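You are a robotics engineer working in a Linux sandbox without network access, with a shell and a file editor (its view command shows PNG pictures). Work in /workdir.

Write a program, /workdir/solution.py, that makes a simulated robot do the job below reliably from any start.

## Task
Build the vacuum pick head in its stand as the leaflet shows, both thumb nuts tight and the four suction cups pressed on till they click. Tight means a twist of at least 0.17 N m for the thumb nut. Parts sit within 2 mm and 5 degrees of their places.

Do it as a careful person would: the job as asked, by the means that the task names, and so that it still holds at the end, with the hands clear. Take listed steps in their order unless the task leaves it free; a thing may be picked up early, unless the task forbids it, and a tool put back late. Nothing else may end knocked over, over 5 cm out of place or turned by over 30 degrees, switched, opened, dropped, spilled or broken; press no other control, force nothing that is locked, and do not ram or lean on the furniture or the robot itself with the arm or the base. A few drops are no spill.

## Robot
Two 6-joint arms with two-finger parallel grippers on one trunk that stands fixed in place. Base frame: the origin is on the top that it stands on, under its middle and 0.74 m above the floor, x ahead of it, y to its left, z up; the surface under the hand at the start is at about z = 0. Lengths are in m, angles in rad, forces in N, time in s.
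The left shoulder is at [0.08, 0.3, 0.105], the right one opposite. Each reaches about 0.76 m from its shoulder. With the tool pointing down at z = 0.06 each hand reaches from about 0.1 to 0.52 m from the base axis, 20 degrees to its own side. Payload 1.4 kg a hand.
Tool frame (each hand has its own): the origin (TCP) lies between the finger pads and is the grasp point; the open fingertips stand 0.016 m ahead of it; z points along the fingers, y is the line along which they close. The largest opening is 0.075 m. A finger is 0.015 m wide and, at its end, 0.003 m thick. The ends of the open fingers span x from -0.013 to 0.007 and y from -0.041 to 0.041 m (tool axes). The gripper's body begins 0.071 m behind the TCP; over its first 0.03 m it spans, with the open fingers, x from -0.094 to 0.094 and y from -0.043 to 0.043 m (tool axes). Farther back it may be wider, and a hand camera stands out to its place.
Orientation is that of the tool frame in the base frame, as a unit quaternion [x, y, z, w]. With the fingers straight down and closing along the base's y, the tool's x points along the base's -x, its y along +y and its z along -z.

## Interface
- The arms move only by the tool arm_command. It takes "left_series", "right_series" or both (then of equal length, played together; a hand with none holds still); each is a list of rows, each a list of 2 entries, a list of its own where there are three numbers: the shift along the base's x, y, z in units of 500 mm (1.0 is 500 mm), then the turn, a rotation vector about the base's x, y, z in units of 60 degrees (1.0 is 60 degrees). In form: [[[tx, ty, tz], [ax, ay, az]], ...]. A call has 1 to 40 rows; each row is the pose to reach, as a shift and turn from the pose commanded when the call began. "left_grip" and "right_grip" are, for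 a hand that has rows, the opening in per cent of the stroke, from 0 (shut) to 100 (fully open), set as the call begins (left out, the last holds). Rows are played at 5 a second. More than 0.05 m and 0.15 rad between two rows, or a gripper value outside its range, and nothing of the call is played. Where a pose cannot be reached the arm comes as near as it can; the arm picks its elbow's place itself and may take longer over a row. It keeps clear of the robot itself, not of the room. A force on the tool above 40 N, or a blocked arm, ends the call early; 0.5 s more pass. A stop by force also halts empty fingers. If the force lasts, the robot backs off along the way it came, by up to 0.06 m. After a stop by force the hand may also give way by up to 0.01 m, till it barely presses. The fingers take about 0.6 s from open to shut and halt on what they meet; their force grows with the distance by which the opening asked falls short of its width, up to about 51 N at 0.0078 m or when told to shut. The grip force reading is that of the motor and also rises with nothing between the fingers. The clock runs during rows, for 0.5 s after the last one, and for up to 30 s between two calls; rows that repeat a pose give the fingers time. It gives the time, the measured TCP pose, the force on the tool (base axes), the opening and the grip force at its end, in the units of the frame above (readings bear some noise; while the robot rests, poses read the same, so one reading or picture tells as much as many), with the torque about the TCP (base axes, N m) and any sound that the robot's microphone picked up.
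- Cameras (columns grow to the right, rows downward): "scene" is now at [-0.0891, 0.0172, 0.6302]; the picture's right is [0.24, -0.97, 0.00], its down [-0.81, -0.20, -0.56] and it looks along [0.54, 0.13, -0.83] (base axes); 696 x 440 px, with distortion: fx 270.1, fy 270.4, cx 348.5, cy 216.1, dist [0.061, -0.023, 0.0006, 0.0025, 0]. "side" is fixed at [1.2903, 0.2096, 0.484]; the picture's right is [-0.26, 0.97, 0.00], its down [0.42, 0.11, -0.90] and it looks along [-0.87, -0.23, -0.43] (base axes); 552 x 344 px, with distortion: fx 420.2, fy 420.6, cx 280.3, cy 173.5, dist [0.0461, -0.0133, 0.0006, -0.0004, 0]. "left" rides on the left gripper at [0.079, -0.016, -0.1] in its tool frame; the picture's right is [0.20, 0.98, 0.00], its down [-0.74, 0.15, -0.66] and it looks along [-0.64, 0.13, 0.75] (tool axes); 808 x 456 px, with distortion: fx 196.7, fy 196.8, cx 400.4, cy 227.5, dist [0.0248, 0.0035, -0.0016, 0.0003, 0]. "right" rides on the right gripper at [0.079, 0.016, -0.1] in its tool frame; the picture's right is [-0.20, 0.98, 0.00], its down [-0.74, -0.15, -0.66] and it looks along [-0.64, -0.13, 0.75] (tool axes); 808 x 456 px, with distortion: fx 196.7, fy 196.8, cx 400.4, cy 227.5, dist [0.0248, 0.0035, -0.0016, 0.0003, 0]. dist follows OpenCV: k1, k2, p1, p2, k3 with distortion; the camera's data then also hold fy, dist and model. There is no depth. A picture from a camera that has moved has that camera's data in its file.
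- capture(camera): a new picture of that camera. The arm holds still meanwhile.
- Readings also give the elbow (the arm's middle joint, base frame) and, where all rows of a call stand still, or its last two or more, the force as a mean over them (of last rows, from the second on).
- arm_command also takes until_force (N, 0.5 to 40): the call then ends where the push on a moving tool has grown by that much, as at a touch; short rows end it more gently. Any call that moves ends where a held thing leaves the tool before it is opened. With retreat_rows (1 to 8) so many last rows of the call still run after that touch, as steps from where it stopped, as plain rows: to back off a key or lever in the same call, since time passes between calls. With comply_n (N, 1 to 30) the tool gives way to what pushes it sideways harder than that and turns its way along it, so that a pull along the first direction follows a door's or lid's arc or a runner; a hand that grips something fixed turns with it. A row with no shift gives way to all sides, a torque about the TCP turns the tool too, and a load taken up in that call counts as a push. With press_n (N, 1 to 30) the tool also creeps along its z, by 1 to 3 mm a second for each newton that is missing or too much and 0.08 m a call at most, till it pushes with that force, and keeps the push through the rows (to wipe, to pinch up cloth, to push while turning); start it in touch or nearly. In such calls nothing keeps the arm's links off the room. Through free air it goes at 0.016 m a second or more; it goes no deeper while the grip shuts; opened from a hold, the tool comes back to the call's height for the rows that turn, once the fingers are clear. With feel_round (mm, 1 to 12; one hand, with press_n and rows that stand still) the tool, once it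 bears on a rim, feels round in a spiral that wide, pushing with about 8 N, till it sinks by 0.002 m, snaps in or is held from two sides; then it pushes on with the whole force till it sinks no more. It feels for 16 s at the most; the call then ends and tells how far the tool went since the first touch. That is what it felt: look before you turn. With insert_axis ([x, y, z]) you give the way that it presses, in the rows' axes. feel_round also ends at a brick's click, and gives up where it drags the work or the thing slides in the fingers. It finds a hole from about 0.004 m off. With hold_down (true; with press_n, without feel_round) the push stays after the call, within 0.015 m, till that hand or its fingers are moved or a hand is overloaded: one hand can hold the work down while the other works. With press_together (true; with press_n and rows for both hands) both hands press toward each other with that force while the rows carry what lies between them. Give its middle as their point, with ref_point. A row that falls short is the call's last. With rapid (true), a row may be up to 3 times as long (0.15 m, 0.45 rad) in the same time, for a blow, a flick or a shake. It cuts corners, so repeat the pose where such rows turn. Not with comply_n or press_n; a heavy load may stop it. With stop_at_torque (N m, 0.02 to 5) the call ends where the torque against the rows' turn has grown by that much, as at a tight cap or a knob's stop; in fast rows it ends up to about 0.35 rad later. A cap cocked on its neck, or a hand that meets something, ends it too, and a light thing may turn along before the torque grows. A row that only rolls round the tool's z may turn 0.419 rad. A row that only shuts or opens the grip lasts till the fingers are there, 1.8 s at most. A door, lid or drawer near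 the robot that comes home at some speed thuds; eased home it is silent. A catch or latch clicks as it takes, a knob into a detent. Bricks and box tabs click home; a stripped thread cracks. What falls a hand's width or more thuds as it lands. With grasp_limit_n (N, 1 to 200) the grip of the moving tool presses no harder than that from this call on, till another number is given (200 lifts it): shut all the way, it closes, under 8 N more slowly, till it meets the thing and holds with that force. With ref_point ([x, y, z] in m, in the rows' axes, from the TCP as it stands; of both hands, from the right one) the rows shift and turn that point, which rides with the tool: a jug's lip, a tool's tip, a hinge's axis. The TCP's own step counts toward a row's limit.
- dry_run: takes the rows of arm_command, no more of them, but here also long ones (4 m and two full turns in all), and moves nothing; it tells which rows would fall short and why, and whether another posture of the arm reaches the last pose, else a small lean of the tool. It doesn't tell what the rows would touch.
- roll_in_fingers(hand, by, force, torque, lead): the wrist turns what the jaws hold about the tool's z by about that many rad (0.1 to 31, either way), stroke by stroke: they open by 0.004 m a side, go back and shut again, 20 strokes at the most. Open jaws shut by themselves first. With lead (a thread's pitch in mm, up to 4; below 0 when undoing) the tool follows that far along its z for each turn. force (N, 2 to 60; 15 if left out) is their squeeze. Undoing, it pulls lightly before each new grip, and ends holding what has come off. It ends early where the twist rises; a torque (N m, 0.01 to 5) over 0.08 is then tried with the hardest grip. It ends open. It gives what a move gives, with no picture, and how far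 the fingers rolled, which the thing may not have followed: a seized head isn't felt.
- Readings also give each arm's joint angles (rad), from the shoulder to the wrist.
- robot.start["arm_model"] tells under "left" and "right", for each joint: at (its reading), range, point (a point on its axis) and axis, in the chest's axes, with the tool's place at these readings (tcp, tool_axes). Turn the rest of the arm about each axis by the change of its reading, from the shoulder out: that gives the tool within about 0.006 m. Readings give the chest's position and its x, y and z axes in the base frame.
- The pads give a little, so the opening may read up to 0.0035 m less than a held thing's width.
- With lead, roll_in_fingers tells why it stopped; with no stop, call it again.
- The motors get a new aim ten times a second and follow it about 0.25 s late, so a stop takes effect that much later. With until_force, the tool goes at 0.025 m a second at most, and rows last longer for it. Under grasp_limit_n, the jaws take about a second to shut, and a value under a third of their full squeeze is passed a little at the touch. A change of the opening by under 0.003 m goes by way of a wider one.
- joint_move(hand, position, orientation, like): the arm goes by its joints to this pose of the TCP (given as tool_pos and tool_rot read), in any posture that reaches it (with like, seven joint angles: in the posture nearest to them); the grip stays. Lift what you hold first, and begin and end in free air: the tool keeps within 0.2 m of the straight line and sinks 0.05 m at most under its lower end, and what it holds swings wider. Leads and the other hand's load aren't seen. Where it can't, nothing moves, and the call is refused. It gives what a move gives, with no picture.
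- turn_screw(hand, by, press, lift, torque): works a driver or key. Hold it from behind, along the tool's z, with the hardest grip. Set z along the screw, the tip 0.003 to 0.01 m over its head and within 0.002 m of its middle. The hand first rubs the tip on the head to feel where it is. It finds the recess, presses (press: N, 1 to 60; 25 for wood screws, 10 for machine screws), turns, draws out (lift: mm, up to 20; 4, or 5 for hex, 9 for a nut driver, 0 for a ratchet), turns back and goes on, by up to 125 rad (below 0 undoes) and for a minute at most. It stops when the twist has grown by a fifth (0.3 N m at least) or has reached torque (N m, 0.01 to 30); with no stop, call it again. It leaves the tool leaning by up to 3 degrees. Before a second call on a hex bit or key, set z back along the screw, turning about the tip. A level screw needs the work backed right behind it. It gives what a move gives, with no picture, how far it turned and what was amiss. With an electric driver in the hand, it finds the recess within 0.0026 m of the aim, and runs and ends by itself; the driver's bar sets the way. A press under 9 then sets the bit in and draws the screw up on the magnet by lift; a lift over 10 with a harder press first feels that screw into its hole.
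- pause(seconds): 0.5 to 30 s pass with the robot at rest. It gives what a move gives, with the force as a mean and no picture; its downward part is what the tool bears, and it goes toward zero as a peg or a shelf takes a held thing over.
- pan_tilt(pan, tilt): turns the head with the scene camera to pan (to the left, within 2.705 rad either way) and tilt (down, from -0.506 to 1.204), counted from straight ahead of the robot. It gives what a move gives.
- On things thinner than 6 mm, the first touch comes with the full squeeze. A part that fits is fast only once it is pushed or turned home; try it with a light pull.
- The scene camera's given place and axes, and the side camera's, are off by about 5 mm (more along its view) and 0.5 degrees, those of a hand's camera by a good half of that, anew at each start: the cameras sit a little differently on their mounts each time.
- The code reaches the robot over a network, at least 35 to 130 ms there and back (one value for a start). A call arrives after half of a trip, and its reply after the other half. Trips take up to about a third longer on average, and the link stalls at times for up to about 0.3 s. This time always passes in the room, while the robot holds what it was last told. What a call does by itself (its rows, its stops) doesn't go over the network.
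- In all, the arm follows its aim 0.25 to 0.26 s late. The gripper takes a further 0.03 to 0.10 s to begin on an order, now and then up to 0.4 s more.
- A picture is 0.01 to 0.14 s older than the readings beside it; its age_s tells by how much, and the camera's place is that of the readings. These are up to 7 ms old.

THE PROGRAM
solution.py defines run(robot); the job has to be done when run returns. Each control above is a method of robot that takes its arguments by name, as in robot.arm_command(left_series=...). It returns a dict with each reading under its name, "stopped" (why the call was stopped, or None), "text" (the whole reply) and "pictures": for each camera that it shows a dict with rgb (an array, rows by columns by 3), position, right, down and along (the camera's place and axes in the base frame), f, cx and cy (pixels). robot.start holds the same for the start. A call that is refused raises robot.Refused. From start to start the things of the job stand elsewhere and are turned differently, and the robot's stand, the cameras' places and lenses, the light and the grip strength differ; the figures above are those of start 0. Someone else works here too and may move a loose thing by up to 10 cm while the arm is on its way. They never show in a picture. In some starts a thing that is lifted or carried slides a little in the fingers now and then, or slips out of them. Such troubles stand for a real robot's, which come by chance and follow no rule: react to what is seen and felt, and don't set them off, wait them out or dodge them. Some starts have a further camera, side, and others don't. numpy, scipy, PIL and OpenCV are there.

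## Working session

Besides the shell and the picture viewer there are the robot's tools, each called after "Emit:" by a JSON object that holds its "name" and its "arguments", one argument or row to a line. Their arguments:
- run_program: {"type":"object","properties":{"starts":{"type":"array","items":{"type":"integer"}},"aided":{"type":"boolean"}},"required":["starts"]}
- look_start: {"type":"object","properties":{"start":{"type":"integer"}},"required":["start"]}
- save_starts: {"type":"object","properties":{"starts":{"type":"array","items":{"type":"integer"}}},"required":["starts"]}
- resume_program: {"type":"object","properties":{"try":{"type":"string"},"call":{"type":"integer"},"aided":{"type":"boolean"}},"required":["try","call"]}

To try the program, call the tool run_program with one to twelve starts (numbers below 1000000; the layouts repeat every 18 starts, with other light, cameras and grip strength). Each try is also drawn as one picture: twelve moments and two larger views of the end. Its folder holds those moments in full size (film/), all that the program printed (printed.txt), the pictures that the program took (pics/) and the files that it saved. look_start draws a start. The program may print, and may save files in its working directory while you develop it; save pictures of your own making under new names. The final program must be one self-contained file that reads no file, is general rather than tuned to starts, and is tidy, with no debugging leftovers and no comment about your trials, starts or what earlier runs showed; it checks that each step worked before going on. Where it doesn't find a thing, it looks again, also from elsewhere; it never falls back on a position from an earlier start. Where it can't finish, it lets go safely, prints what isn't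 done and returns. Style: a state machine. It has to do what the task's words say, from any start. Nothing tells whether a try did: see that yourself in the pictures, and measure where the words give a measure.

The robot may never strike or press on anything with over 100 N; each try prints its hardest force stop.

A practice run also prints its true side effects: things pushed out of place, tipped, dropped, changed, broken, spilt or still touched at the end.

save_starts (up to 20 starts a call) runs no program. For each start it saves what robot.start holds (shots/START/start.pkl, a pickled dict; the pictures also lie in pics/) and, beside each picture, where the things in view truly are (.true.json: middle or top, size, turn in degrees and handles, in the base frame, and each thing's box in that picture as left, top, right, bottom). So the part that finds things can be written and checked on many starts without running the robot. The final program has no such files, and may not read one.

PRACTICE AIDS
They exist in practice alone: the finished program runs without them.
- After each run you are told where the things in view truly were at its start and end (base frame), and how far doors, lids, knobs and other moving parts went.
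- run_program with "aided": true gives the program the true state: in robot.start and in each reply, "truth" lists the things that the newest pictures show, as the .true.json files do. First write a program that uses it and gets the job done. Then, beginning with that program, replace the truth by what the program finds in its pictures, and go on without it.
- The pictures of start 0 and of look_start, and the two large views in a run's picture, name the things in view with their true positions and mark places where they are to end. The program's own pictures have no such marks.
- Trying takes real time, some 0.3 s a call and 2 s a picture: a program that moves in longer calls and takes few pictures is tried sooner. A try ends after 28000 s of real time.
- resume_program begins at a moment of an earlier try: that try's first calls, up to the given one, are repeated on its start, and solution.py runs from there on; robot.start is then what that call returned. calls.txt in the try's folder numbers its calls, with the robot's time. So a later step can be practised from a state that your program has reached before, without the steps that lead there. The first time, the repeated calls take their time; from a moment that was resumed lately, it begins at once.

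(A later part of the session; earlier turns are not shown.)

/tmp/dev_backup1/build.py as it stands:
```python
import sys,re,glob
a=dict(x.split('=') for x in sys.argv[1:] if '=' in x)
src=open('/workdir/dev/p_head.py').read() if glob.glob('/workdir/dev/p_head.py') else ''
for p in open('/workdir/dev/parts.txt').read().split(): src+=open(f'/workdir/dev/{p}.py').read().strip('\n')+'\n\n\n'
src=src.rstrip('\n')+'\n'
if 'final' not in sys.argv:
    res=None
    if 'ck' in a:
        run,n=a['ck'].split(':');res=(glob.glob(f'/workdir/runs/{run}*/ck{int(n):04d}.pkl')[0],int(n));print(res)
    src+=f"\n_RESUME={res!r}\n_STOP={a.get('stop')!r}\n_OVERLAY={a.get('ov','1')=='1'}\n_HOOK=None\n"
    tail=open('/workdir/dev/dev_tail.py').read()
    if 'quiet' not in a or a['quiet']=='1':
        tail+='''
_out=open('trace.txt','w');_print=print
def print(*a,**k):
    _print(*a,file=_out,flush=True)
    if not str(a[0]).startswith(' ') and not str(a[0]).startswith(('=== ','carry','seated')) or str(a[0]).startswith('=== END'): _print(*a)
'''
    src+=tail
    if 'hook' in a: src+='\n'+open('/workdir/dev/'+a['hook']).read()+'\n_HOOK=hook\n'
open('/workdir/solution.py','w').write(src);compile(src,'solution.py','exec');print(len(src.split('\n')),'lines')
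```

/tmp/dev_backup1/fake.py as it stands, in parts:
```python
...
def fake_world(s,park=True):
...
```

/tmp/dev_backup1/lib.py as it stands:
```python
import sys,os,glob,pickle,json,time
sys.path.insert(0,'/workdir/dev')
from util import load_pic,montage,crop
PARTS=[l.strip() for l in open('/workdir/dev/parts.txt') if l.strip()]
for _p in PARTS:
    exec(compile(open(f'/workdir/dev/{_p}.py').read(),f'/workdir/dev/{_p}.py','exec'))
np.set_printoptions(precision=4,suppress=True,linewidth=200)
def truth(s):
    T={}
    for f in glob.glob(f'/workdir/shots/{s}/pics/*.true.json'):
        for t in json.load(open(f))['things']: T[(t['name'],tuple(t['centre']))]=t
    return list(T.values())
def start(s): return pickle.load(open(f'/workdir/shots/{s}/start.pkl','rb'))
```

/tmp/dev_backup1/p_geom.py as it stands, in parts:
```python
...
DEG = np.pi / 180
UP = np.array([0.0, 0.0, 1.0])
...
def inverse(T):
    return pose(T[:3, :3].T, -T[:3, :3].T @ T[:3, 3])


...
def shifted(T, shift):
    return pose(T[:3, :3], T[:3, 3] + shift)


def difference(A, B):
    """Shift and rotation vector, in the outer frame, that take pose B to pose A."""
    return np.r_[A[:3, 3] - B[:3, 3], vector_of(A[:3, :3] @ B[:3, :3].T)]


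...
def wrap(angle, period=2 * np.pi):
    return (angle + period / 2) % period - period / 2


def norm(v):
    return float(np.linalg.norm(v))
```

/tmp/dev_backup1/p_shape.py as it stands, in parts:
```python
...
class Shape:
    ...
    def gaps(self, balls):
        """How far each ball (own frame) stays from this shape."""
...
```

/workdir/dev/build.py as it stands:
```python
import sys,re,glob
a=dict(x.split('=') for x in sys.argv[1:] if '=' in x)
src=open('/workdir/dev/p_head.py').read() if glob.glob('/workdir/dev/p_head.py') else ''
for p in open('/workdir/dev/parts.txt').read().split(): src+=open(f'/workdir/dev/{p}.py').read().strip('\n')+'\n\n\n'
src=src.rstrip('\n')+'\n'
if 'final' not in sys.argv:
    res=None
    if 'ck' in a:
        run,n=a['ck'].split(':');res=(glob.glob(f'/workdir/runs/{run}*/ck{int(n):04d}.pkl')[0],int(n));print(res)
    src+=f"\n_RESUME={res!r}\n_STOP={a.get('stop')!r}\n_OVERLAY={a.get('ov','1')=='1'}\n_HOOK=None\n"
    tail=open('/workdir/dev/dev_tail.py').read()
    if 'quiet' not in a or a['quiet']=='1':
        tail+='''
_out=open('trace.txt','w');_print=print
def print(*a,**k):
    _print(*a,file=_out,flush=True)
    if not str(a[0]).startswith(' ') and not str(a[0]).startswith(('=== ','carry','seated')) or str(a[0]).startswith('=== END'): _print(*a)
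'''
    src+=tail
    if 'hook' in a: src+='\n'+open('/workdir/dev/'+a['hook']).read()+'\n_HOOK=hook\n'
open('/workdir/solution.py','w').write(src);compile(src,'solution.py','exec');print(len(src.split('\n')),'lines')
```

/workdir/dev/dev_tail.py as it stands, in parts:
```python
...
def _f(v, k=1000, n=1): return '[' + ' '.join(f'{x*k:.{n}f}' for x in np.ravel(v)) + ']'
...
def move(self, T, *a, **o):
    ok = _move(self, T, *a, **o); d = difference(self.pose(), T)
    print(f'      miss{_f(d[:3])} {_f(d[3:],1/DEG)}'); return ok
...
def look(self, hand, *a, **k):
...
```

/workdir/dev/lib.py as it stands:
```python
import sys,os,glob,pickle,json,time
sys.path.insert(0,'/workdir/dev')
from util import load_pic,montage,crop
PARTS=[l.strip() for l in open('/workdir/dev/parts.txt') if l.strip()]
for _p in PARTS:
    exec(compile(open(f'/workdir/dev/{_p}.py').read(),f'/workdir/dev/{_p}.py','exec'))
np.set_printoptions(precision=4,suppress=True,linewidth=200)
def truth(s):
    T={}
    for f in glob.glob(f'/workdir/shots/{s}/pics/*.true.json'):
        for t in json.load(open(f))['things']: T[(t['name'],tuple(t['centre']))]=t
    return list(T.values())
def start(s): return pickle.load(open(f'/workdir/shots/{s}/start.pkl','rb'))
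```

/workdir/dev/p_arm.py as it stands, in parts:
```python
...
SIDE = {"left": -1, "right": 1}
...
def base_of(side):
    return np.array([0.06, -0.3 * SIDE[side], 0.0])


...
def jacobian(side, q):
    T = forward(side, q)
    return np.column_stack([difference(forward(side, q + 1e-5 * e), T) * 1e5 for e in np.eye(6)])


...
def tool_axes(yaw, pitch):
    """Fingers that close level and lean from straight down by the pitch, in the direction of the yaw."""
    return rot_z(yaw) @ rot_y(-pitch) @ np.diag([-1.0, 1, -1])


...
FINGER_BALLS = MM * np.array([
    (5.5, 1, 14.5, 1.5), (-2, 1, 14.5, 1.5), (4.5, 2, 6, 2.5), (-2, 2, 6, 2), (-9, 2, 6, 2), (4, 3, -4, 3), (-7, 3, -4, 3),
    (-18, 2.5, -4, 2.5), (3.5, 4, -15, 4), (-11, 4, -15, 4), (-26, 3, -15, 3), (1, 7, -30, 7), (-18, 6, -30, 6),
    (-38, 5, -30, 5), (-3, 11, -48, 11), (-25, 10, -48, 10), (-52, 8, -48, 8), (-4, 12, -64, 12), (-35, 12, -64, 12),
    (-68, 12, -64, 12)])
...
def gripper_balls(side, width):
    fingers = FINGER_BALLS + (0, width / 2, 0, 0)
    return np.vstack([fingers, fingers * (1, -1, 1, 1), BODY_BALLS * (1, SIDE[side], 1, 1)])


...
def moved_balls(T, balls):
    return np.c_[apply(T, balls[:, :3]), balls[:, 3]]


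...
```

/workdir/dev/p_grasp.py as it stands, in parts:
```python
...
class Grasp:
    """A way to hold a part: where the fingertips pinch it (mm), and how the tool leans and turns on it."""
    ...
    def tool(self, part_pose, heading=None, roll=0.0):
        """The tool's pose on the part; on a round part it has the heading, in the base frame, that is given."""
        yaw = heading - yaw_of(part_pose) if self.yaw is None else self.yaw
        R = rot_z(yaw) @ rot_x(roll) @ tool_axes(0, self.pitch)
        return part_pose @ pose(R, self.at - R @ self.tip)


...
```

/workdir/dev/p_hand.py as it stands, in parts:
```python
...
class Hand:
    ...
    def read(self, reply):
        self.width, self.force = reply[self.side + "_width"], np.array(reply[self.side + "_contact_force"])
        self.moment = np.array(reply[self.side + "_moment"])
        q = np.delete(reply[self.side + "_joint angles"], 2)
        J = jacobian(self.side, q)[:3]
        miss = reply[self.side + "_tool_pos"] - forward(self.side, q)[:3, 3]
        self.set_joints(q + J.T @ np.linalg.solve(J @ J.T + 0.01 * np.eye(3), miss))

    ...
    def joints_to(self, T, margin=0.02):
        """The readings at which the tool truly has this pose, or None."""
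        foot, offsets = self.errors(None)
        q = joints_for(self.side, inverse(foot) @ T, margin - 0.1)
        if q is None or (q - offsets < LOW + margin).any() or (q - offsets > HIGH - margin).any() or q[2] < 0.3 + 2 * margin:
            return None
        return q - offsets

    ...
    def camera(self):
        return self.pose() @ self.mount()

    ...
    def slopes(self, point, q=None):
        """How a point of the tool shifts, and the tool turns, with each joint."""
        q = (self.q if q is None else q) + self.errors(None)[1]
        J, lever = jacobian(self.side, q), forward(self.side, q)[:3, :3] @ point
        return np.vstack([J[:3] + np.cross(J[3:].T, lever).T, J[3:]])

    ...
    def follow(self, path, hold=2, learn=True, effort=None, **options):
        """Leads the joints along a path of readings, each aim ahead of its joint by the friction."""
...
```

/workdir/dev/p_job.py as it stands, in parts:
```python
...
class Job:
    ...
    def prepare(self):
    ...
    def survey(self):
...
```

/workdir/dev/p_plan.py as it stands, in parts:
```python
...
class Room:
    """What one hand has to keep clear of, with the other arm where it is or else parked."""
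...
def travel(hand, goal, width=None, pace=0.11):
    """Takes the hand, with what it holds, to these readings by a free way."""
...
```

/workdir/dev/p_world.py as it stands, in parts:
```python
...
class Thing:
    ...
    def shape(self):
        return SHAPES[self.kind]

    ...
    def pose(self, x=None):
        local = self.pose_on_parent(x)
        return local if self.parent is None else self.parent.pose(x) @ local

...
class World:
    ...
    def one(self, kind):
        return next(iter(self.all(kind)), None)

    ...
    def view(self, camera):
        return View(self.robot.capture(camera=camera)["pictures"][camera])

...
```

```bash
cd /workdir/runs; for s in 9 3; do grep -E '^(===|carry|seated)|depth' 011_start$s/trace.txt | cut -c1-170; done; echo; awk '/=== stem/{n++} n==1' 011_start9/trace.txt | cut -c1-170 | head -90
```

```text
=== prepare #0 t0 real0
=== survey #5 t14 real12
=== bar #7 t16 real29
carry bar left 0.85 [0.    0.    0.006] 10 0 0.0 None None
  depth 0.1
seated bar [ -0.493   0.39    0.09   13.504 -10.402  -1.542]  true[195 70 56] yaw90.0 tilt0 err[3.6 -0.8 0.1]
=== stem #46 t85 real134
carry stem right 1.07 [0.    0.    0.015] 25 None 0.0 0.04814342663410226 1.2493437665021676
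  depth -0.5
seated stem [-0.11  -0.068 -0.117  0.427  8.265  0.203]  true[195 118 83] yaw-11.0 tilt0 err[4.9 0.4 -0.4]
=== stem #80 t152 real220
carry stem right 1.01 [0.    0.    0.015] 25 None 0.0 0.1933810158746786 1.2238816118401687
  depth -0.1
seated stem [-0.023 -0.099  0.01  -1.722  1.882  0.111]  true[195 86 83] yaw-22.0 tilt0 err[4.3 0.1 -0.1]
=== stem #109 t201 real294
carry stem right 0.96 [0.    0.    0.015] 20 None 0.0 0.3828461219971177 1.3716333478353118
  depth 13.3
seated stem [-0.208  0.082 -0.16   1.213 -2.34  -0.351]  true[195 54 83] yaw-24.0 tilt0 err[4.0 -0.3 -0.2]
=== stem #138 t248 real374
carry stem right 0.91 [0.    0.    0.015] 15 None 0.0 0.5612288167111993 1.513107095602539
  depth 0.9
seated stem [-2.132  0.58  -0.41   2.497 22.433  0.11 ]  true[195 22 83] yaw-26.0 tilt0 err[4.0 0.9 -0.4]
=== plate #166 t294 real453
carry plate left 1.21 [0.    0.    0.003] 10 0 0.0 None None
  depth 0.4
seated plate [-0.14  -0.042  0.281 16.225 -9.997 -0.236]  true[194 70 75] yaw90.0 tilt0 err[5.2 -0.0 -0.1]
=== END None #204 t370 real570
=== prepare #0 t0 real0
=== survey #5 t14 real12
=== bar #7 t15 real31
carry bar left 2.06 [0.    0.    0.006] 50 0 0.0 None None
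  depth 3.6
seated bar [-0.815 -0.06   0.444 -3.704  0.156 -0.776]  true[399 265 56] yaw-135.0 tilt0 err[-1.2 3.3 0.4]
=== stem #54 t89 real137
carry stem left 1.1 [0.    0.    0.015] 30 None 0.0 -0.9282883227016017 0.007169135821798914
  depth -0.6
seated stem [  0.329  -0.313  -0.201  -4.604 -11.208  -0.014]  true[433 299 83] yaw-64.0 tilt0 err[-0.0 -0.2 -0.7]
=== stem #88 t138 real211
carry stem left 1.11 [0.    0.    0.015] 30 None 0.0 -0.8323060278243538 -0.06794550404165535
  depth 0.2
seated stem [-0.637  0.658 -2.743 16.799 17.272 -0.382]  true[410 276 83] yaw-75.0 tilt0 err[-0.9 0.3 -3.2]
=== stem #119 t183 real283
carry stem left 1.09 [0.    0.    0.015] 30 None 0.0 -0.7121780554279278 -0.14068212117798812
  depth 0.6
seated stem [ 0.734 -0.389 -0.557  7.498  0.195  0.075]  true[388 254 83] yaw-84.0 tilt0 err[-0.4 -0.6 -0.9]
=== stem #152 t230 real368
carry stem left 1.05 [0.    0.    0.015] 15 None 0.0 -0.5898456754065613 -0.3985256251451778
  depth -0.2
seated stem [ 1.624 -1.886 -1.924 -5.832 -9.974  0.096]  true[366 231 83] yaw-106.0 tilt0 err[0.3 -0.2 -2.1]
=== plate #189 t284 real464
carry plate left 1.95 [0.    0.    0.003] 35 0 0.0 None None
  depth 1.0
seated plate [ 1.035 -0.562  1.043 12.995 -1.716 -0.519]  true[400 265 75] yaw-135.0 tilt0 err[-0.6 0.1 0.3]
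=== END None #228 t340 real564

=== stem #46 t85 real134
carry stem right 1.07 [0.    0.    0.015] 25 None 0.0 0.04814342663410226 1.2493437665021676
  #48 t100 l n49 p[9.7 612.5 202.8] dq[-2785 -10 -408 191 127 607] lag[-4 10 -19 -8 8 8] F[0 -4 -4] w47.9
  #50 t110 r n29 p[324.4 -287.7 83.5] dq[28 456 209 -561 -13 12] lag[-3 11 -18 -13 -8 8] F[-4 -1 -2] w24.2
  #51 LOOK r sup0.84 z1.3 jump[-0.9 2.1 1.8][-0.2 0.1 0.1] bl1.0/197 st0.8/105 st0.7/116 st0.7/125 cpu0.7
  #52 t112 r n2 p[319.6 -294.7 78.3] dq[-34 -5 31 -18 1 -27] lag[-1 -12 9 -14 -8 -13] F[5 2 1] w24.2
      nudge[2.7 8.4 6.1] -> [-1.3 -0.9 -1.0] [-0.4 0.9 -0.7]
  #53 t113 r n6 p[320.5 -294.7 51.0] dq[-2 17 103 -135 -8 -14] lag[-3 13 12 -16 -15 -9] F[-0 1 2] w24.2
      miss[-0.2 -0.8 0.7] [-0.4 -0.0 0.1]
  #54 LOOK r sup0.84 z1.7 jump[-0.9 2.3 -0.0][-0.1 -0.0 -0.1] bl1.0/213 st0.9/110 st0.8/122 st0.9/133 cpu0.7
  #55 t115 r n2 p[320.5 -291.3 49.5] dq[1 9 -2 -3 -6 9] lag[-3 10 11 -15 -15 8] F[-1 -0 2] w24.2
      nudge[-0.5 -1.7 1.7] -> [0.3 -0.5 0.3] [-0.0 0.2 -0.1]
  #56 LOOK r sup0.84 z2.5 jump[-0.9 -0.1 -0.4][0.1 0.1 -0.1] bl1.0/212 st0.9/110 st0.9/123 st0.8/133 cpu0.7
  #57 t119 r n7 p[320.0 -290.4 48.6] dq[-1 1 2 -5 -5 2] lag[-2 10 7 -10 -10 6] F[-1 -1 2] w11.0 {'grasp_limit_n': 30}
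  #58 LOOK r sup0.82 z1.9 jump[-0.5 -0.1 -0.3][-0.1 0.0 0.0] bl1.0/212 st0.8/59 st0.9/123 st0.9/132 cpu0.5
  #59 t122 r n7 p[318.2 -289.8 82.4] dq[-3 -35 -115 155 -5 -13] lag[-3 -13 -22 11 -10 -3] F[1 2 -4] w11.0
      miss[-1.3 0.6 -1.9] [0.0 0.3 0.5]
  #60 LOOK r sup0.84 z2.2 jump[-0.0 -1.2 -0.5][-0.1 0.1 0.1] bl1.0/209 st0.7/73 st0.7/113 st0.7/124 cpu0.6
      held stem at[321.6 -291.1 53.5] up[0.5 0.2] yaw99.6 inhand[8.6 -0.4 27.2] x[-0.4 -0.4 -0.0 4.5 7.0 -0.4] true[321 -294 69] yaw-80.0 tilt0 err[0.8 3.0 0.0]
  #61 t132 r n37 p[194.2 114.5 123.4] dq[1237 643 -858 191 14 38] lag[0 20 -28 -5 -10 10] F[-2 -8 -3] w11.0
  #62 LOOK r sup0.81 z4.4 jump[6.0 -2.5 -1.2][-0.1 -1.3 -0.2] st1.0/130 st0.8/75 ba0.9/256 cpu0.8
      held stem at[202.0 115.6 93.8] up[-0.7 -0.0] yaw168.0 inhand[8.6 -0.4 27.4] x[-0.4 -0.6 -0.2 7.1 4.3 -0.4] true[197 114 109] yaw-11.0 tilt0 err[4.8 1.6 0.3]
  #63 t134 r n3 p[197.9 113.3 113.5] dq[1 12 14 -17 -13 15] lag[4 16 5 -13 -10 7] F[-1 -3 1] w11.0
      miss[0.2 -1.2 -3.0] [-0.4 0.3 -0.2]
  #64 LOOK r sup0.81 z2.5 jump[0.1 0.8 -0.2][0.2 0.1 0.1] st0.9/131 st0.8/76 ba0.9/242 cpu0.8
      held stem at[199.3 117.7 84.7] up[0.6 0.4] yaw167.6 inhand[8.5 -0.4 27.5] x[-0.4 -0.6 -0.3 12.9 1.2 -0.6] true[195 116 101] yaw-12.0 tilt1 err[4.5 1.8 -0.8]
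  #65 t136 r n2 p[198.2 114.6 113.5] dq[-1 -0 -0 -3 0 -5] lag[3 14 5 -15 -9 -10] F[-0 0 2] w11.0
      nudge[-0.3 -0.7 -0.4] -> [-0.1 -0.0 -0.2] [-0.3 0.7 -0.2]
  #66 LOOK r sup0.83 z2.6 jump[0.1 0.0 -0.2][-0.0 -0.1 0.1] st1.0/131 st0.8/76 ba0.9/240 cpu0.6
      held stem at[199.7 118.4 84.7] up[0.6 0.4] yaw167.7 inhand[8.5 -0.4 27.6] x[-0.5 -0.7 -0.4 15.9 -0.4 -0.7] true[195 117 100] yaw-11.0 tilt1 err[4.9 1.6 0.2]
  #67 t138 r n3 p[198.6 114.3 107.3] dq[3 -8 37 -39 13 -3] lag[4 -28 10 -13 12 -8] F[4 8 2] w11.0
      miss[0.8 -0.0 -1.9] [-0.3 0.1 -0.0]
   lower 0 11.6
  #68 t139 r n3 p[198.6 114.4 103.8] dq[0 -2 17 -19 0 2] lag[4 -26 15 -20 12 10] F[3 7 3] w11.0
      miss[0.7 0.1 0.5] [-0.1 0.1 -0.0]
   lower 0 8.1
  #69 t140 r n3 p[198.4 114.2 101.0] dq[0 -1 12 -12 -0 0] lag[4 -24 16 -22 12 12] F[3 7 2] w11.0
      miss[0.6 -0.1 1.2] [-0.1 0.0 -0.0]
   lower 0 5.3
  #70 t142 r n3 p[198.2 114.3 99.0] dq[1 -0 9 -9 -0 0] lag[4 -23 17 -24 13 12] F[3 7 1] w11.0
      miss[0.3 -0.0 2.0] [-0.0 0.0 0.0]
   lower 0 3.3
  #71 t143 r n3 p[198.1 114.0 96.5] dq[-0 -1 11 -11 0 -0] lag[4 -21 14 -21 13 12] F[2 6 1] w11.0
      miss[0.3 -0.3 1.5] [-0.0 0.0 0.0]
   lower 0 0.8
  #72 t144 r n3 p[198.0 114.0 95.0] dq[0 2 2 -3 -0 1] lag[4 17 20 -28 13 11] F[0 3 7] w11.0
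      miss[0.2 -0.3 2.5] [-0.1 0.1 0.0]
   lower 0 -0.8
  #73 t145 r n3 p[197.8 114.0 95.3] dq[1 -1 0 -0 2 -0] lag[3 -0 25 -34 11 12] F[2 4 6] w11.0
      miss[0.0 -0.3 4.3] [-0.1 -0.0 0.1]
   lower 0 -0.4
  #74 t147 r n3 p[197.6 113.9 94.7] dq[0 1 0 1 -2 0] lag[1 21 31 -19 -6 12] F[1 2 9] w11.0
      miss[-0.2 -0.4 3.5] [-0.2 0.0 0.1]
   lower 2 -1.0
  #75 LOOK r sup0.81 z2.2 jump[1.0 1.2 0.4][0.3 -0.1 0.0] st0.9/136 st0.7/42 ba0.9/221 cpu0.6
      held stem at[200.4 119.2 66.7] up[-0.3 -0.3] yaw167.8 inhand[8.5 -0.4 27.5] x[-0.4 -0.7 -0.3 13.2 -0.6 -0.8] true[195 117 83] yaw-11.0 tilt1 err[5.3 2.1 -0.8]
  depth -0.5
  #76 t148 r n1 p[198.6 115.3 95.6] dq[-1 0 -2 1 -1 -2] lag[1 15 9 -11 -4 9] F[0 -2 3] w11.0
  #77 t150 r n4 p[198.6 115.3 95.5] dq[1 -0 1 -0 2 0] lag[1 16 8 -11 -6 9] F[1 -0 2] w22.8 {'grasp_limit_n': 200}
  #78 LOOK r sup0.82 z1.8 jump[-0.1 -0.1 -0.5][-0.0 0.1 -0.0] st0.9/136 st0.8/110 ba0.9/216 cpu0.6
  #79 t152 r n6 p[197.8 114.1 122.5] dq[-5 1 -112 116 -1 -3] lag[-2 11 -22 15 -11 -9] F[-1 -5 -3] w22.8
      miss[-0.8 -1.0 -2.5] [-0.4 0.1 -0.0]
  #80 LOOK r sup0.82 z1.6 jump[0.7 0.7 -0.4][0.2 -0.0 -0.0] st1.0/133 st0.8/103 ba0.9/214 cpu0.6
seated stem [-0.11  -0.068 -0.117  0.427  8.265  0.203]  true[195 118 83] yaw-11.0 tilt0 err[4.9 0.4 -0.4]
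```

```bash
cd /workdir/runs; awk '/=== stem/{n++} n==3' 011_start9/trace.txt | cut -c1-150 | tail -42 | head -34; echo; awk '/=== bar/{n++} /=== stem/{n++} n==1' 011_start11/trace.txt | cut -c1-190 | head -45
```

```text
  #121 t229 r n4 p[198.0 50.0 118.4] dq[-10 13 14 -9 5 -9] lag[-4 21 9 -11 12 -5] F[-0 0 2] w10.7
      miss[-0.2 -0.4 0.7] [0.2 0.0 0.2]
  #122 LOOK r sup0.79 z1.9 jump[-0.1 0.1 -0.1][0.1 -0.0 -0.0] st0.9/162 st0.8/22 st0.7/24 st0.6/70 ba0.8/254 cpu0.8
      held stem at[198.7 53.4 89.0] up[-0.3 -0.4] yaw155.2 inhand[6.2 -0.1 28.8] x[0.2 -1.3 -0.2 -21.6 -6.8 -0.2] true[194 53 104] yaw-24.0 tilt1 err[
  #123 t231 r n2 p[198.3 50.0 114.5] dq[-1 10 -0 -0 2 -2] lag[-3 17 8 -9 7 -10] F[-1 -1 1] w10.7
      nudge[-0.3 -0.1 3.6] -> [-0.0 -0.5 -0.2] [-0.3 0.2 0.2]
  #124 LOOK r sup0.79 z1.1 jump[-0.1 -0.1 -0.1][0.0 0.0 0.0] st0.9/168 st0.8/21 st0.6/24 st0.6/71 ba0.8/253 cpu1.0
      held stem at[199.0 53.0 85.1] up[-0.1 0.3] yaw155.2 inhand[6.2 -0.1 28.9] x[0.2 -1.4 -0.2 -20.6 -6.8 -0.3] true[195 53 100] yaw-24.0 tilt2 err[4
  #125 t233 r n3 p[198.2 49.2 111.5] dq[2 -3 15 -13 3 9] lag[3 -22 19 -25 11 9] F[3 6 3] w10.7
      miss[0.1 -1.1 1.0] [-0.4 0.2 -0.2]
   lower 0 14.7
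  #126 t234 r n3 p[198.1 49.2 111.3] dq[0 -4 6 -6 -1 -2] lag[4 -19 25 -31 4 -8] F[3 7 5] w10.7
      miss[-0.1 -1.1 3.9] [-0.2 0.1 -0.1]
   lower 0 14.6
  #127 t236 r n3 p[198.0 48.9 110.2] dq[-1 1 3 -2 -0 0] lag[5 26 28 -22 1 -10] F[1 1 8] w10.7
      miss[-0.2 -1.4 2.9] [-0.3 0.1 -0.1]
   lower 2 13.5
  #128 t237 r n3 p[198.0 49.1 110.2] dq[1 -0 1 -1 0 -0] lag[4 26 32 -25 -1 -10] F[0 2 9] w10.7
      miss[-0.1 -1.2 4.0] [-0.2 0.1 -0.1]
   lower 2 13.4
  #129 t238 r n3 p[197.7 49.0 110.1] dq[1 -2 3 -3 -0 0] lag[3 36 35 -15 -1 -10] F[-1 0 10] w10.7
      miss[-0.4 -1.2 3.9] [-0.2 0.1 -0.1]
   lower 4 13.3
  #130 t239 r n3 p[197.2 49.1 109.8] dq[2 0 1 -0 2 -2] lag[2 44 41 -7 -3 -8] F[2 1 13] w10.7
      miss[-0.9 -1.1 3.7] [-0.2 0.1 0.0]
   lower 6 13.0
  #131 t241 r n3 p[197.5 49.1 109.6] dq[-5 1 0 -0 -3 -1] lag[-2 51 48 -0 -4 -9] F[0 1 12] w10.7
      miss[-0.6 -1.2 3.8] [-0.2 0.1 -0.0]
   lower 8 12.8
  #132 t242 r n3 p[197.6 49.0 109.4] dq[-0 0 0 0 0 -0] lag[-3 58 55 6 -6 -9] F[0 1 15] w10.7
      miss[-0.5 -1.3 3.8] [-0.2 0.1 -0.1]
   lower 10 12.6
  #133 LOOK r sup0.78 z3.0 jump[0.8 0.5 0.8][0.3 -0.2 -0.1] st1.0/141 st0.7/20 st0.6/23 st0.7/61 ba0.8/248 cpu0.8
      held stem at[199.4 52.8 80.7] up[-0.3 0.1] yaw154.8 inhand[6.2 -0.1 29.0] x[0.2 -1.5 -0.3 -18.0 -6.3 -0.3] true[195 52 96] yaw-24.0 tilt1 err[4.

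=== bar #7 t15 real29
carry bar left 4.53 [0.088 0.    0.027] 70 2.8797932657906435 0.0 None None
  #9 t38 l n33 p[669.3 81.0 114.1] dq[1966 831 -369 -1264 -630 -241] lag[2 27 -12 -16 -10 -11] F[-8 2 2] w20.2
  #10 LOOK l sup0.83 z2.7 jump[-2.3 2.9 -1.5][-2.2 2.8 -0.2] ba0.9/196 cpu0.7
  #11 t40 l n2 p[662.3 78.4 98.8] dq[20 -5 40 -10 40 -42] lag[6 -35 13 -24 14 -14] F[11 -3 -0] w20.2
      nudge[3.4 7.1 7.1] -> [-1.1 2.1 -7.1] [0.1 2.3 -1.0]
  #12 t41 l n2 p[662.7 77.2 102.8] dq[-0 -4 2 -11 -14 -7] lag[3 -33 10 -24 -13 -5] F[11 -2 -1] w20.2
      nudge[-1.1 2.1 -7.1] -> [-0.6 0.8 -3.0] [-0.0 1.3 -1.6]
  #13 t43 l n6 p[662.9 79.4 70.1] dq[3 17 118 -161 37 19] lag[9 25 5 -15 15 8] F[1 1 3] w20.2
      miss[0.0 3.2 -2.6] [-0.0 0.2 0.2]
  #14 LOOK l sup0.74 z2.0 jump[-1.0 0.3 -0.4][0.2 0.1 0.2] ba0.6/79 ba0.9/81 cpu0.7
  #15 t44 l n2 p[663.0 74.9 71.1] dq[9 3 -4 -10 11 4] lag[6 17 5 -22 11 10] F[0 2 1] w20.2
      nudge[-0.9 4.5 -2.0] -> [0.2 -0.2 -0.5] [0.2 -0.3 0.4]
  #16 LOOK l sup0.73 z1.7 jump[-1.0 -1.0 -0.4][0.1 0.1 -0.0] ba0.6/78 ba0.9/81 cpu0.5
  #17 t47 l n7 p[662.6 73.8 70.6] dq[-1 2 -2 -3 1 5] lag[6 17 6 -21 10 7] F[-0 1 3] w7.2 {'grasp_limit_n': 200}
  #18 LOOK l sup0.71 z2.5 jump[-0.4 0.5 -0.2][0.0 0.1 0.1] ba0.7/78 ba0.9/53 cpu0.5
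  #19 t50 l n8 p[665.7 72.8 118.2] dq[-2 -50 -82 101 -1 -0] lag[6 -73 -45 -70 -10 -1] F[-0 0 -8] w7.2
      miss[3.6 -1.4 7.8] [-0.5 -1.8 -0.0]
  #20 LOOK l sup0.67 z6.5 jump[-0.3 1.2 -3.7][0.1 0.5 0.3] ba0.4/105 cpu0.5
      held bar at[745.9 19.2 76.7] up[-1.0 -1.7] yaw146.0 inhand[5.5 24.5 101.4] x[2.5 -3.3 -3.5 -24.8 -25.1 14.0] true[735 28 69] yaw145.0 tilt14 err[10.7 -9.2 18.7]
  #21 t57 l n29 p[378.2 99.0 141.3] dq[514 -1110 1381 -409 1036 418] lag[-24 40 -39 -113 2 -4] F[-22 9 2] w7.2
  #22 LOOK l sup0.53 z6.5 jump[-1.8 -4.3 -0.5][1.0 0.3 -1.5] ba0.2/109 cpu0.8
      held bar at[476.5 90.3 109.6] up[-4.4 2.3] yaw179.5 inhand[6.1 26.2 101.4] x[2.3 -4.9 -4.1 -27.3 -16.6 29.3] true[444 92 72] yaw175.0 tilt31 err[31.7 -1.2 48.6]
  #23 t60 l n8 p[374.9 86.2 135.1] dq[-19 20 44 -100 -88 23] lag[-50 49 -5 -77 37 -19] F[-23 3 10] w7.2
      miss[-4.4 -24.3 34.1] [-6.0 -4.7 -3.9]
  #24 LOOK l sup0.45 z3.2 jump[-0.2 1.9 -0.2][0.1 0.0 0.3] ba0.1/105 cpu0.8
      held bar at[474.6 76.9 104.5] up[-4.4 6.0] yaw176.9 inhand[6.3 26.2 101.5] x[2.3 -5.0 -4.3 -28.2 -18.5 29.3] true[443 86 69] yaw178.0 tilt29 err[30.7 -7.9 46.4]
  #25 t62 l n2 p[374.5 85.8 133.4] dq[-2 8 1 -7 -12 1] lag[-48 38 -12 8 80 -46] F[-17 1 5] w7.1
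      nudge[-2.5 -37.1 52.9 -1.6 -26.6 38.0] -> [-3.0 -41.5 51.1 -2.0 -29.0 36.6] [-6.0 -4.4 -4.2]
  #26 LOOK l sup0.44 z2.1 jump[0.2 0.1 0.9][-0.1 -0.1 0.1] ba0.1/105 cpu0.7
      held bar at[474.6 73.6 103.9] up[-4.3 6.1] yaw176.3 inhand[6.2 26.3 101.6] x[2.1 -5.0 -4.3 -30.0 -19.1 28.9] true[443 85 69] yaw179.0 tilt29 err[30.7 -10.2 45.8]
  #27 t64 l n2 p[374.7 85.9 133.5] dq[-3 3 2 -4 -3 -3] lag[-52 41 -14 20 87 -51] F[-19 1 5] w7.1
      nudge[-2.5 -41.2 53.2 -1.5 -28.8 38.5] -> [-2.5 -41.2 52.4 -1.5 -28.9 37.8] [-6.0 -4.5 -4.2]
  #28 t65 l n2 p[374.7 85.7 133.5] dq[-1 1 -0 -0 -2 -2] lag[-56 44 -12 20 93 -54] F[-24 2 7] w7.1
      nudge[-2.5 -41.2 52.4 -1.5 -28.9 37.8] -> [-2.5 -41.6 52.3 -1.5 -29.0 37.7] [-6.0 -4.5 -4.3]
  #29 t66 l n2 p[374.8 85.8 133.3] dq[-1 0 -1 2 -1 0] lag[-58 45 -11 22 97 -58] F[-25 1 7] w7.1
      nudge[-2.5 -41.6 52.3 -1.5 -29.0 37.7] -> [-2.4 -41.6 51.9 -1.4 -28.9 37.5] [-5.9 -4.4 -4.3]
  #30 t67 l n2 p[374.9 85.7 133.4] dq[-1 -0 -0 -0 -4 -2] lag[-59 48 -12 25 103 -59] F[-25 1 6] w7.1
      nudge[-2.4 -41.6 51.9 -1.4 -28.9 37.5] -> [-2.4 -42.1 52.0 -1.4 -29.0 37.6] [-5.9 -4.4 -4.4]
  #31 t68 l n2 p[374.8 85.6 133.3] dq[-0 -0 0 0 -1 -0] lag[-61 49 -12 28 106 -62] F[-25 2 7] w7.1
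      nudge[-2.4 -42.1 52.0 -1.4 -29.0 37.6] -> [-2.5 -42.4 51.9 -1.5 -29.1 37.5] [-5.9 -4.4 -4.5]
  #32 LOOK l sup0.43 z2.6 jump[0.0 0.2 1.0][0.1 -0.2 0.0] ba0.1/104 cpu0.6
      held bar at[474.7 73.1 103.9] up[-4.3 5.9] yaw176.0 inhand[6.2 26.3 101.6] x[2.1 -5.0 -4.3 -31.3 -19.0 28.2] true[443 84 69] yaw179.0 tilt29 err[30.9 -9.7 45.9]
  #33 t70 l n2 p[375.0 85.6 133.9] dq[-4 2 1 -4 -3 1] lag[-62 50 -13 34 109 -60] F[-25 2 7] w7.1
      nudge[-2.3 -42.3 53.4 -1.3 -28.8 38.5] -> [-2.1 -42.5 53.1 -1.1 -28.9 38.2] [-5.8 -4.6 -4.6]
```

```bash
cd /workdir/dev; cat > t_far.py <<'E'
exec(open('/workdir/dev/lib.py').read());exec(open('/workdir/dev/fake.py').read())
for s in range(18):
    o=f'{s:2d}'
    for t in truth(s):
        if t['name'] in('vacuum bar','keeper plate'):
            o+=f" | {t['name'][:3]} "
            for side in SIDE:
                d=np.array(t['centre'][:2])-base_of(side)[:2];o+=f"{side[0]} r{norm(d):.3f} a{wrap(t['yaw']*DEG-np.arctan2(d[1],d[0]),np.pi)/DEG:4.0f} "
    print(o)
E
python3 t_far.py
```

```text
 0 | vac l r0.764 a  22 r r0.778 a -24  | kee l r0.657 a  44 r r0.823 a  -2 
 1 | vac l r0.740 a  41 r r0.723 a  -8  | kee l r0.758 a  30 r r0.883 a -12 
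 2 | vac l r0.656 a  15 r r0.983 a -21  | kee l r0.595 a  58 r r1.007 a  25 
 3 | vac l r0.602 a  22 r r0.917 a -19  | kee l r0.513 a  41 r r0.945 a   6 
 4 | vac l r0.570 a  17 r r0.856 a -27  | kee l r0.500 a  -5 r r0.950 a -39 
 5 | vac l r0.613 a  16 r r0.902 a -25  | kee l r0.493 a  38 r r0.919 a   1 
 6 | vac l r0.815 a  36 r r0.760 a  -8  | kee l r0.726 a  -7 r r0.847 a -51 
 7 | vac l r0.600 a  49 r r0.983 a  14  | kee l r0.560 a -10 r r1.034 a -38 
 8 | vac l r0.656 a  43 r r0.942 a   4  | kee l r0.493 a  -7 r r0.923 a -43 
 9 | vac l r0.317 a -88 r r0.664 a  27  | kee l r0.173 a  84 r r0.634 a  13 
10 | vac l r0.764 a  36 r r0.744 a -11  | kee l r0.693 a  48 r r0.840 a   3 
11 | vac l r0.734 a -14 r r0.751 a -61  | kee l r0.642 a -23 r r0.808 a -70 
12 | vac l r0.637 a  54 r r0.902 a  13  | kee l r0.450 a  17 r r0.913 a -18 
13 | vac l r0.305 a -87 r r0.650 a  26  | kee l r0.173 a  69 r r0.712 a  25 
14 | vac l r0.290 a -57 r r0.629 a  52  | kee l r0.121 a  51 r r0.674 a   3 
15 | vac l r0.650 a  11 r r0.990 a -25  | kee l r0.542 a  24 r r0.993 a  -7 
16 | vac l r0.772 a  18 r r0.781 a -28  | kee l r0.589 a -16 r r0.759 a -67 
17 | vac l r0.682 a  63 r r0.957 a  24  | kee l r0.422 a  40 r r0.885 a   4 
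```

```bash
cd /workdir/dev; cat > t_far2.py <<'E'
exec(open('/workdir/dev/lib.py').read());exec(open('/workdir/dev/fake.py').read())
kind=sys.argv[1]
for s in map(int,sys.argv[2:]):
    w=fake_world(s);part=w.one(kind)
    if w.one('leaflet') is None: continue
    for side,h in w.hands.items():
        room=Room(h,but=[part],parked=True);P=part.pose();sg=-np.sign(P[:3,0]@(P[:3,3]-base_of(side)));out=[]
        for z in ((6,12,16) if kind=='bar' else (3,)):
            best=None
            for x in (0,20,40,50,60,70,80,90,97):
                for pitch in np.arange(40,80,2.5)*DEG:
                    g=Grasp((sg*x,0,z),36 if kind=='bar' else 30,pitch,np.pi*(sg>0),flat=True);T=g.tool(P)
                    q=h.joints_to(T,0.0);q2=h.joints_to(shifted(T,.03*UP),0.0)
                    if q is None or q2 is None or q[2]<0.24+0.35: continue
                    body=moved_balls(inverse(P)@T,gripper_balls(side,.048)[2*len(FINGER_BALLS):])
                    gap=min(room.gap(q,.048),part.shape.gaps(body).min())
                    if gap>0.001 and (best is None or q[2]>best[2]): best=(x,pitch/DEG,q[2],gap*1e3)
                if best: break
            out.append(f'z{z}: '+('x%d p%.0f bend%.2f gap%.0f'%(best[0],best[1],best[2]-.24,best[3]) if best else '-'))
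        if any('x' in o for o in out) or side=='left': print(s,side,' | '.join(out))
E
(python3 t_far2.py bar 0 1 6 10 11 16 17 12 8 2 >/tmp/a & python3 t_far2.py plate 0 1 6 10 11 2 > /tmp/b; wait); cat /tmp/a; echo; cat /tmp/b
```

```text
0 left z6: x70 p63 bend0.45 gap3 | z12: x60 p65 bend0.42 gap3 | z16: x60 p65 bend0.40 gap7
0 right z6: x90 p63 bend0.40 gap3 | z12: x80 p65 bend0.37 gap3 | z16: x80 p65 bend0.36 gap7
1 left z6: - | z12: x97 p68 bend0.36 gap4 | z16: x90 p70 bend0.42 gap2
1 right z6: x20 p60 bend0.48 gap1 | z12: x0 p65 bend0.42 gap1 | z16: x0 p68 bend0.54 gap1
6 left z6: - | z12: - | z16: -
6 right z6: x40 p65 bend0.49 gap2 | z12: x40 p68 bend0.59 gap3 | z16: x40 p70 bend0.67 gap2
10 left z6: - | z12: - | z16: x97 p70 bend0.41 gap2
10 right z6: x40 p65 bend0.68 gap4 | z12: x20 p65 bend0.37 gap2 | z16: x20 p70 bend0.61 gap1
11 left z6: x97 p63 bend1.13 gap3 | z12: x90 p48 bend0.48 gap4 | z16: x90 p50 bend0.61 gap3
16 left z6: x60 p65 bend0.42 gap4 | z12: x50 p68 bend0.38 gap4 | z16: x50 p70 bend0.50 gap2
16 right z6: x97 p65 bend0.42 gap3 | z12: x90 p68 bend0.44 gap4 | z16: x80 p70 bend0.42 gap2
17 left z6: - | z12: - | z16: -
12 left z6: - | z12: - | z16: x0 p68 bend0.39 gap1
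8 left z6: x0 p60 bend0.38 gap4 | z12: x0 p65 bend0.59 gap1 | z16: x0 p68 bend0.67 gap1
2 left z6: x0 p60 bend0.94 gap4 | z12: x0 p65 bend1.07 gap1 | z16: x0 p68 bend1.12 gap1

0 left z3: x50 p52 bend0.45 gap4
1 left z3: -
6 left z3: x40 p55 bend0.54 gap6
10 left z3: -
11 left z3: x0 p55 bend0.88 gap6
2 left z3: x20 p55 bend0.52 gap2
```

```bash
cd /workdir/dev; cat > h_press.py <<'E'
def hook(job, state):
    job.prepare(); job.survey(); w = job.world
    h = w.hands['right']; base = base_of('right')
    for kind, pitch, z in (('block', 10, .09), ('block', 40, .09), ('board', 5, .08), ('board', 30, .08)):
        p = w.one(kind).pose()[:3, 3]; yaw = np.arctan2(*(p - base)[1::-1])
        q = h.joints_to(pose(tool_axes(yaw, pitch * DEG), p + z * UP), .05)
        if q is None: continue
        travel(h, q); w.look(h); w.look(h)
    def touch(T, tag):
        travel(h, h.joints_to(T), 0.0); 
        for _ in range(40):
            z = h.pose()[2, 3]; h.move(shifted(h.pose(), -.004 * UP), .02, learn=False, effort=-1.5 * h.slopes(np.zeros(3))[2], hold=1)
            if h.pose()[2, 3] > z - .0005 and h.force[2] > 4: break
        P = h.pose(); print('touch', tag, 'tcp', _f(P[:3, 3]), 'pitch', round(np.arccos(-P[2, 2]) / DEG, 1), 'cam', _f(h.camera()[:3, 3]), 'M', h.moment, 'F', h.force)
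    for r, pitch in ((.35, 10), (.56, 45)):
        yaw = -25 * DEG
        touch(pose(tool_axes(yaw, pitch * DEG), base + (r * np.cos(yaw), r * np.sin(yaw), .035)), (r, pitch))
        q0 = h.q + h.slack; P0 = h.pose(); down = h.slopes(np.array([.003, 0, .016]))[2]
        print('J', _f(down))
        for F in (5, 10, 15, 20, 25, 30):
            ok = h.follow([q0], hold=4, learn=False, effort=-F * down); d = difference(h.pose(), P0)
            print('press', F, 'lag', _f(h.aim - h.q, n=0), 'F', _f(h.force, 1), 'M', _f(h.moment, 1, 2), 'tau', _f(jacobian('right', h.q).T @ np.r_[h.force, h.moment], 1, 2), 'moved', _f(d[:3]), _f(d[3:], 1 / DEG))
            if not ok: break
        h.follow([q0], hold=2, learn=False); h.move(shifted(h.pose(), .04 * UP))
    for r, pitch in ((.58, 62), (.6, 80)):
        yaw = -25 * DEG
        touch(pose(tool_axes(yaw, pitch * DEG), base + (r * np.cos(yaw), r * np.sin(yaw), .065 if pitch < 70 else .11)), (r, pitch))
        w.view('scene'); w.view('right')
        h.move(shifted(h.pose(), .05 * UP))
    return None
E
python3 build.py hook=h_press.py
```

```text
1602 lines
```

Emit:
{"name": "run_program", "arguments": {
  "starts": [14]
}}

```text
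start 14: the program ran to its end; ended at 122 s after 59 calls; force stops 0; side effects: none; picture: runs/012_start14/film.png
truly, at the start (base frame, m): vacuum bar middle [0.347, 0.26, 0.045], turned -65.0 degrees; keeper plate middle [0.162, 0.366, 0.018], turned -96.0 degrees; cup stem middle [0.345, -0.126, 0.036], turned -74.0 degrees; cup stem middle [0.359, -0.174, 0.036], turned -74.0 degrees; cup stem middle [0.373, -0.222, 0.036], turned -74.0 degrees; cup stem middle [0.387, -0.27, 0.036], turned -74.0 degrees; suction cup middle [0.264, -0.13, 0.021], turned -96.0 degrees; suction cup middle [0.259, -0.179, 0.021], turned -96.0 degrees; suction cup middle [0.255, -0.229, 0.021], turned -96.0 degrees; suction cup middle [0.25, -0.279, 0.021], turned -96.0 degrees; thumb nut middle [0.085, -0.177, 0.008], turned 4.0 degrees; thumb nut middle [0.169, -0.29, 0.008], turned 1.0 degrees; bar rest middle [0.347, 0.26, 0.017], turned -65.0 degrees; stem block middle [0.366, -0.198, 0.01], turned -74.0 degrees; peg board middle [0.257, -0.204, 0.008], turned -96.0 degrees; plate rest middle [0.162, 0.366, 0.007], turned -96.0 degrees
truly, at the end (base frame, m): vacuum bar middle [0.347, 0.26, 0.045], turned -65.0 degrees; keeper plate middle [0.162, 0.366, 0.018], turned -96.0 degrees; cup stem middle [0.345, -0.126, 0.036], turned -74.0 degrees; cup stem middle [0.359, -0.174, 0.036], turned -74.0 degrees; cup stem middle [0.373, -0.222, 0.036], turned -74.0 degrees; cup stem middle [0.387, -0.27, 0.036], turned -74.0 degrees; suction cup middle [0.264, -0.13, 0.021], turned -96.0 degrees; suction cup middle [0.259, -0.179, 0.021], turned -96.0 degrees; suction cup middle [0.255, -0.229, 0.021], turned -96.0 degrees; suction cup middle [0.25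, -0.279, 0.021], turned -96.0 degrees; thumb nut middle [0.085, -0.177, 0.008], turned 4.0 degrees; thumb nut middle [0.169, -0.29, 0.008], turned 1.0 degrees; plate rest middle [0.162, 0.366, 0.007], turned -96.0 degrees; stem block middle [0.366, -0.198, 0.01], turned -74.0 degrees
touch (0.35, 10) tcp [372.9 -446.9 18.5] pitch 8.2 cam [295.2 -395.8 106.9] M [-0.04  0.16  0.02] F [-0.9  0.8  7. ]
J [-0.0 -323.7 -226.4 10.3 -2.1 0.6]
press 5 lag [-1 29 21 -15 -8 8] F [-0.1 -1.2 7.1] M [-0.01 0.11 0.10] tau [-0.29 -2.27 -1.68 0.03 0.19 -0.14] moved [-0.1 0.0 -0.0] [0.0 0.0 -0.0]
press 10 lag [0 33 17 -20 -7 8] F [-1.3 0.5 7.9] M [-0.07 0.10 0.05] tau [0.02 -2.41 -1.29 0.45 0.07 -0.06] moved [-0.0 0.0 -0.0] [0.0 0.0 -0.0]
press 15 lag [1 51 32 -20 -7 7] F [0.1 0.2 12.2] M [-0.03 0.18 0.05] tau [0.13 -3.85 -2.65 0.22 -0.01 -0.04] moved [-0.1 0.1 -0.8] [0.0 0.1 -0.0]
press 20 lag [1 69 47 -9 -5 7] F [-3.8 1.8 15.1] M [-0.12 0.10 0.01] tau [0.03 -4.52 -2.01 1.17 0.06 -0.02] moved [-0.6 0.3 -1.4] [0.1 0.2 -0.0]
press 25 lag [-1 91 61 -13 -6 6] F [-1.7 -0.4 20.2] M [-0.04 0.09 0.08] tau [-0.29 -6.42 -4.10 0.54 0.13 -0.11] moved [-0.6 0.3 -1.8] [0.1 0.2 -0.0]
press 30 lag [1 105 74 -21 -3 5] F [-1.2 0.4 24.6] M [-0.09 0.10 0.05] tau [0.00 -7.86 -5.11 0.56 0.01 -0.04] moved [-1.3 0.6 -2.7] [0.3 0.5 -0.0]
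touch (0.56, 45) tcp [560.6 -535.0 18.4] pitch 42.9 cam [452.7 -468.8 38.7] M [0.09 0.17 0.08] F [ 2.  -1.3  8. ]
J [0.0 -540.5 -376.5 -139.7 -0.7 0.3]
press 5 lag [5 36 25 60 7 6] F [-3.7 0.2 5.1] M [-0.01 -0.08 0.10] tau [-0.66 -2.50 -0.95 -0.06 0.12 -0.11] moved [-0.5 0.1 -0.4] [-0.0 0.1 -0.1]
press 10 lag [2 55 36 122 -11 7] F [-2.5 0.9 6.5] M [-0.10 -0.11 -0.02] tau [-0.15 -3.38 -1.76 -0.46 0.05 -0.02] moved [-1.2 0.5 -1.4] [0.1 0.4 -0.1]
press 15 lag [1 88 62 180 -13 5] F [1.3 -0.7 12.6] M [-0.08 0.04 -0.05] tau [-0.10 -6.83 -5.05 -1.95 0.07 -0.00] moved [-3.0 1.3 -3.6] [0.3 0.9 -0.1]
press 20 lag [0 0 0 0 0 0] F [-0.5 0.8 2.1] M [-0.01 0.10 0.00] tau [0.29 -0.97 -0.46 -0.03 -0.06 -0.01] moved [-0.5 -0.0 0.5] [-0.0 0.1 -0.1]
touch (0.58, 62) tcp [575.5 -540.3 30.5] pitch 57.9 cam [466.1 -474.6 17.4] M [0.64 1.16 0.09] F [ 0.6 -1.4  8.6]
touch (0.6, 80) tcp [597.3 -551.3 75.0] pitch 76.2 cam [497.7 -489.5 22.9] M [0.56 1.24 0.17] F [-1.5 -1.   8.7]
=== END None #59 t122 real182
```

```bash
cd /workdir/runs/012_start14; grep -n -B3 -A3 '!!' trace.txt | cut -c1-600 | head -30
```

```text
60-press 10 lag [2 55 36 122 -11 7] F [-2.5 0.9 6.5] M [-0.10 -0.11 -0.02] tau [-0.15 -3.38 -1.76 -0.46 0.05 -0.02] moved [-1.2 0.5 -1.4] [0.1 0.4 -0.1]
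61-  #39 t94 r n5 p[557.7 -533.7 14.8] dq[-3 1 2 7 0 0] lag[1 88 62 180 -13 5] F[1 -1 13] w0.1
62-press 15 lag [1 88 62 180 -13 5] F [1.3 -0.7 12.6] M [-0.08 0.04 -0.05] tau [-0.10 -6.83 -5.05 -1.95 0.07 -0.00] moved [-3.0 1.3 -3.6] [0.3 0.9 -0.1]
63:  #40 arm_command !! stopped in row 5 (right hand): the arm was blocked (hand on something outside); the commanded pose is now the measured one ['stopped in row 5 (right hand): the arm was blocked (hand on something outside); the commanded pose is now the measured one']
64-  #40 t97 r n5 p[560.1 -535.0 18.9] dq[-1 -4 -2 -9 0 -0] lag[0 0 0 0 0 0] F[-0 1 2] w0.1
65-press 20 lag [0 0 0 0 0 0] F [-0.5 0.8 2.1] M [-0.01 0.10 0.00] tau [0.29 -0.97 -0.46 -0.03 -0.06 -0.01] moved [-0.5 -0.0 0.5] [-0.0 0.1 -0.1]
66-  #41 t98 r n3 p[560.7 -535.1 18.9] dq[1 1 0 -3 -1 0] lag[-1 22 7 -15 -13 -1] F[-5 2 4] w0.1
```

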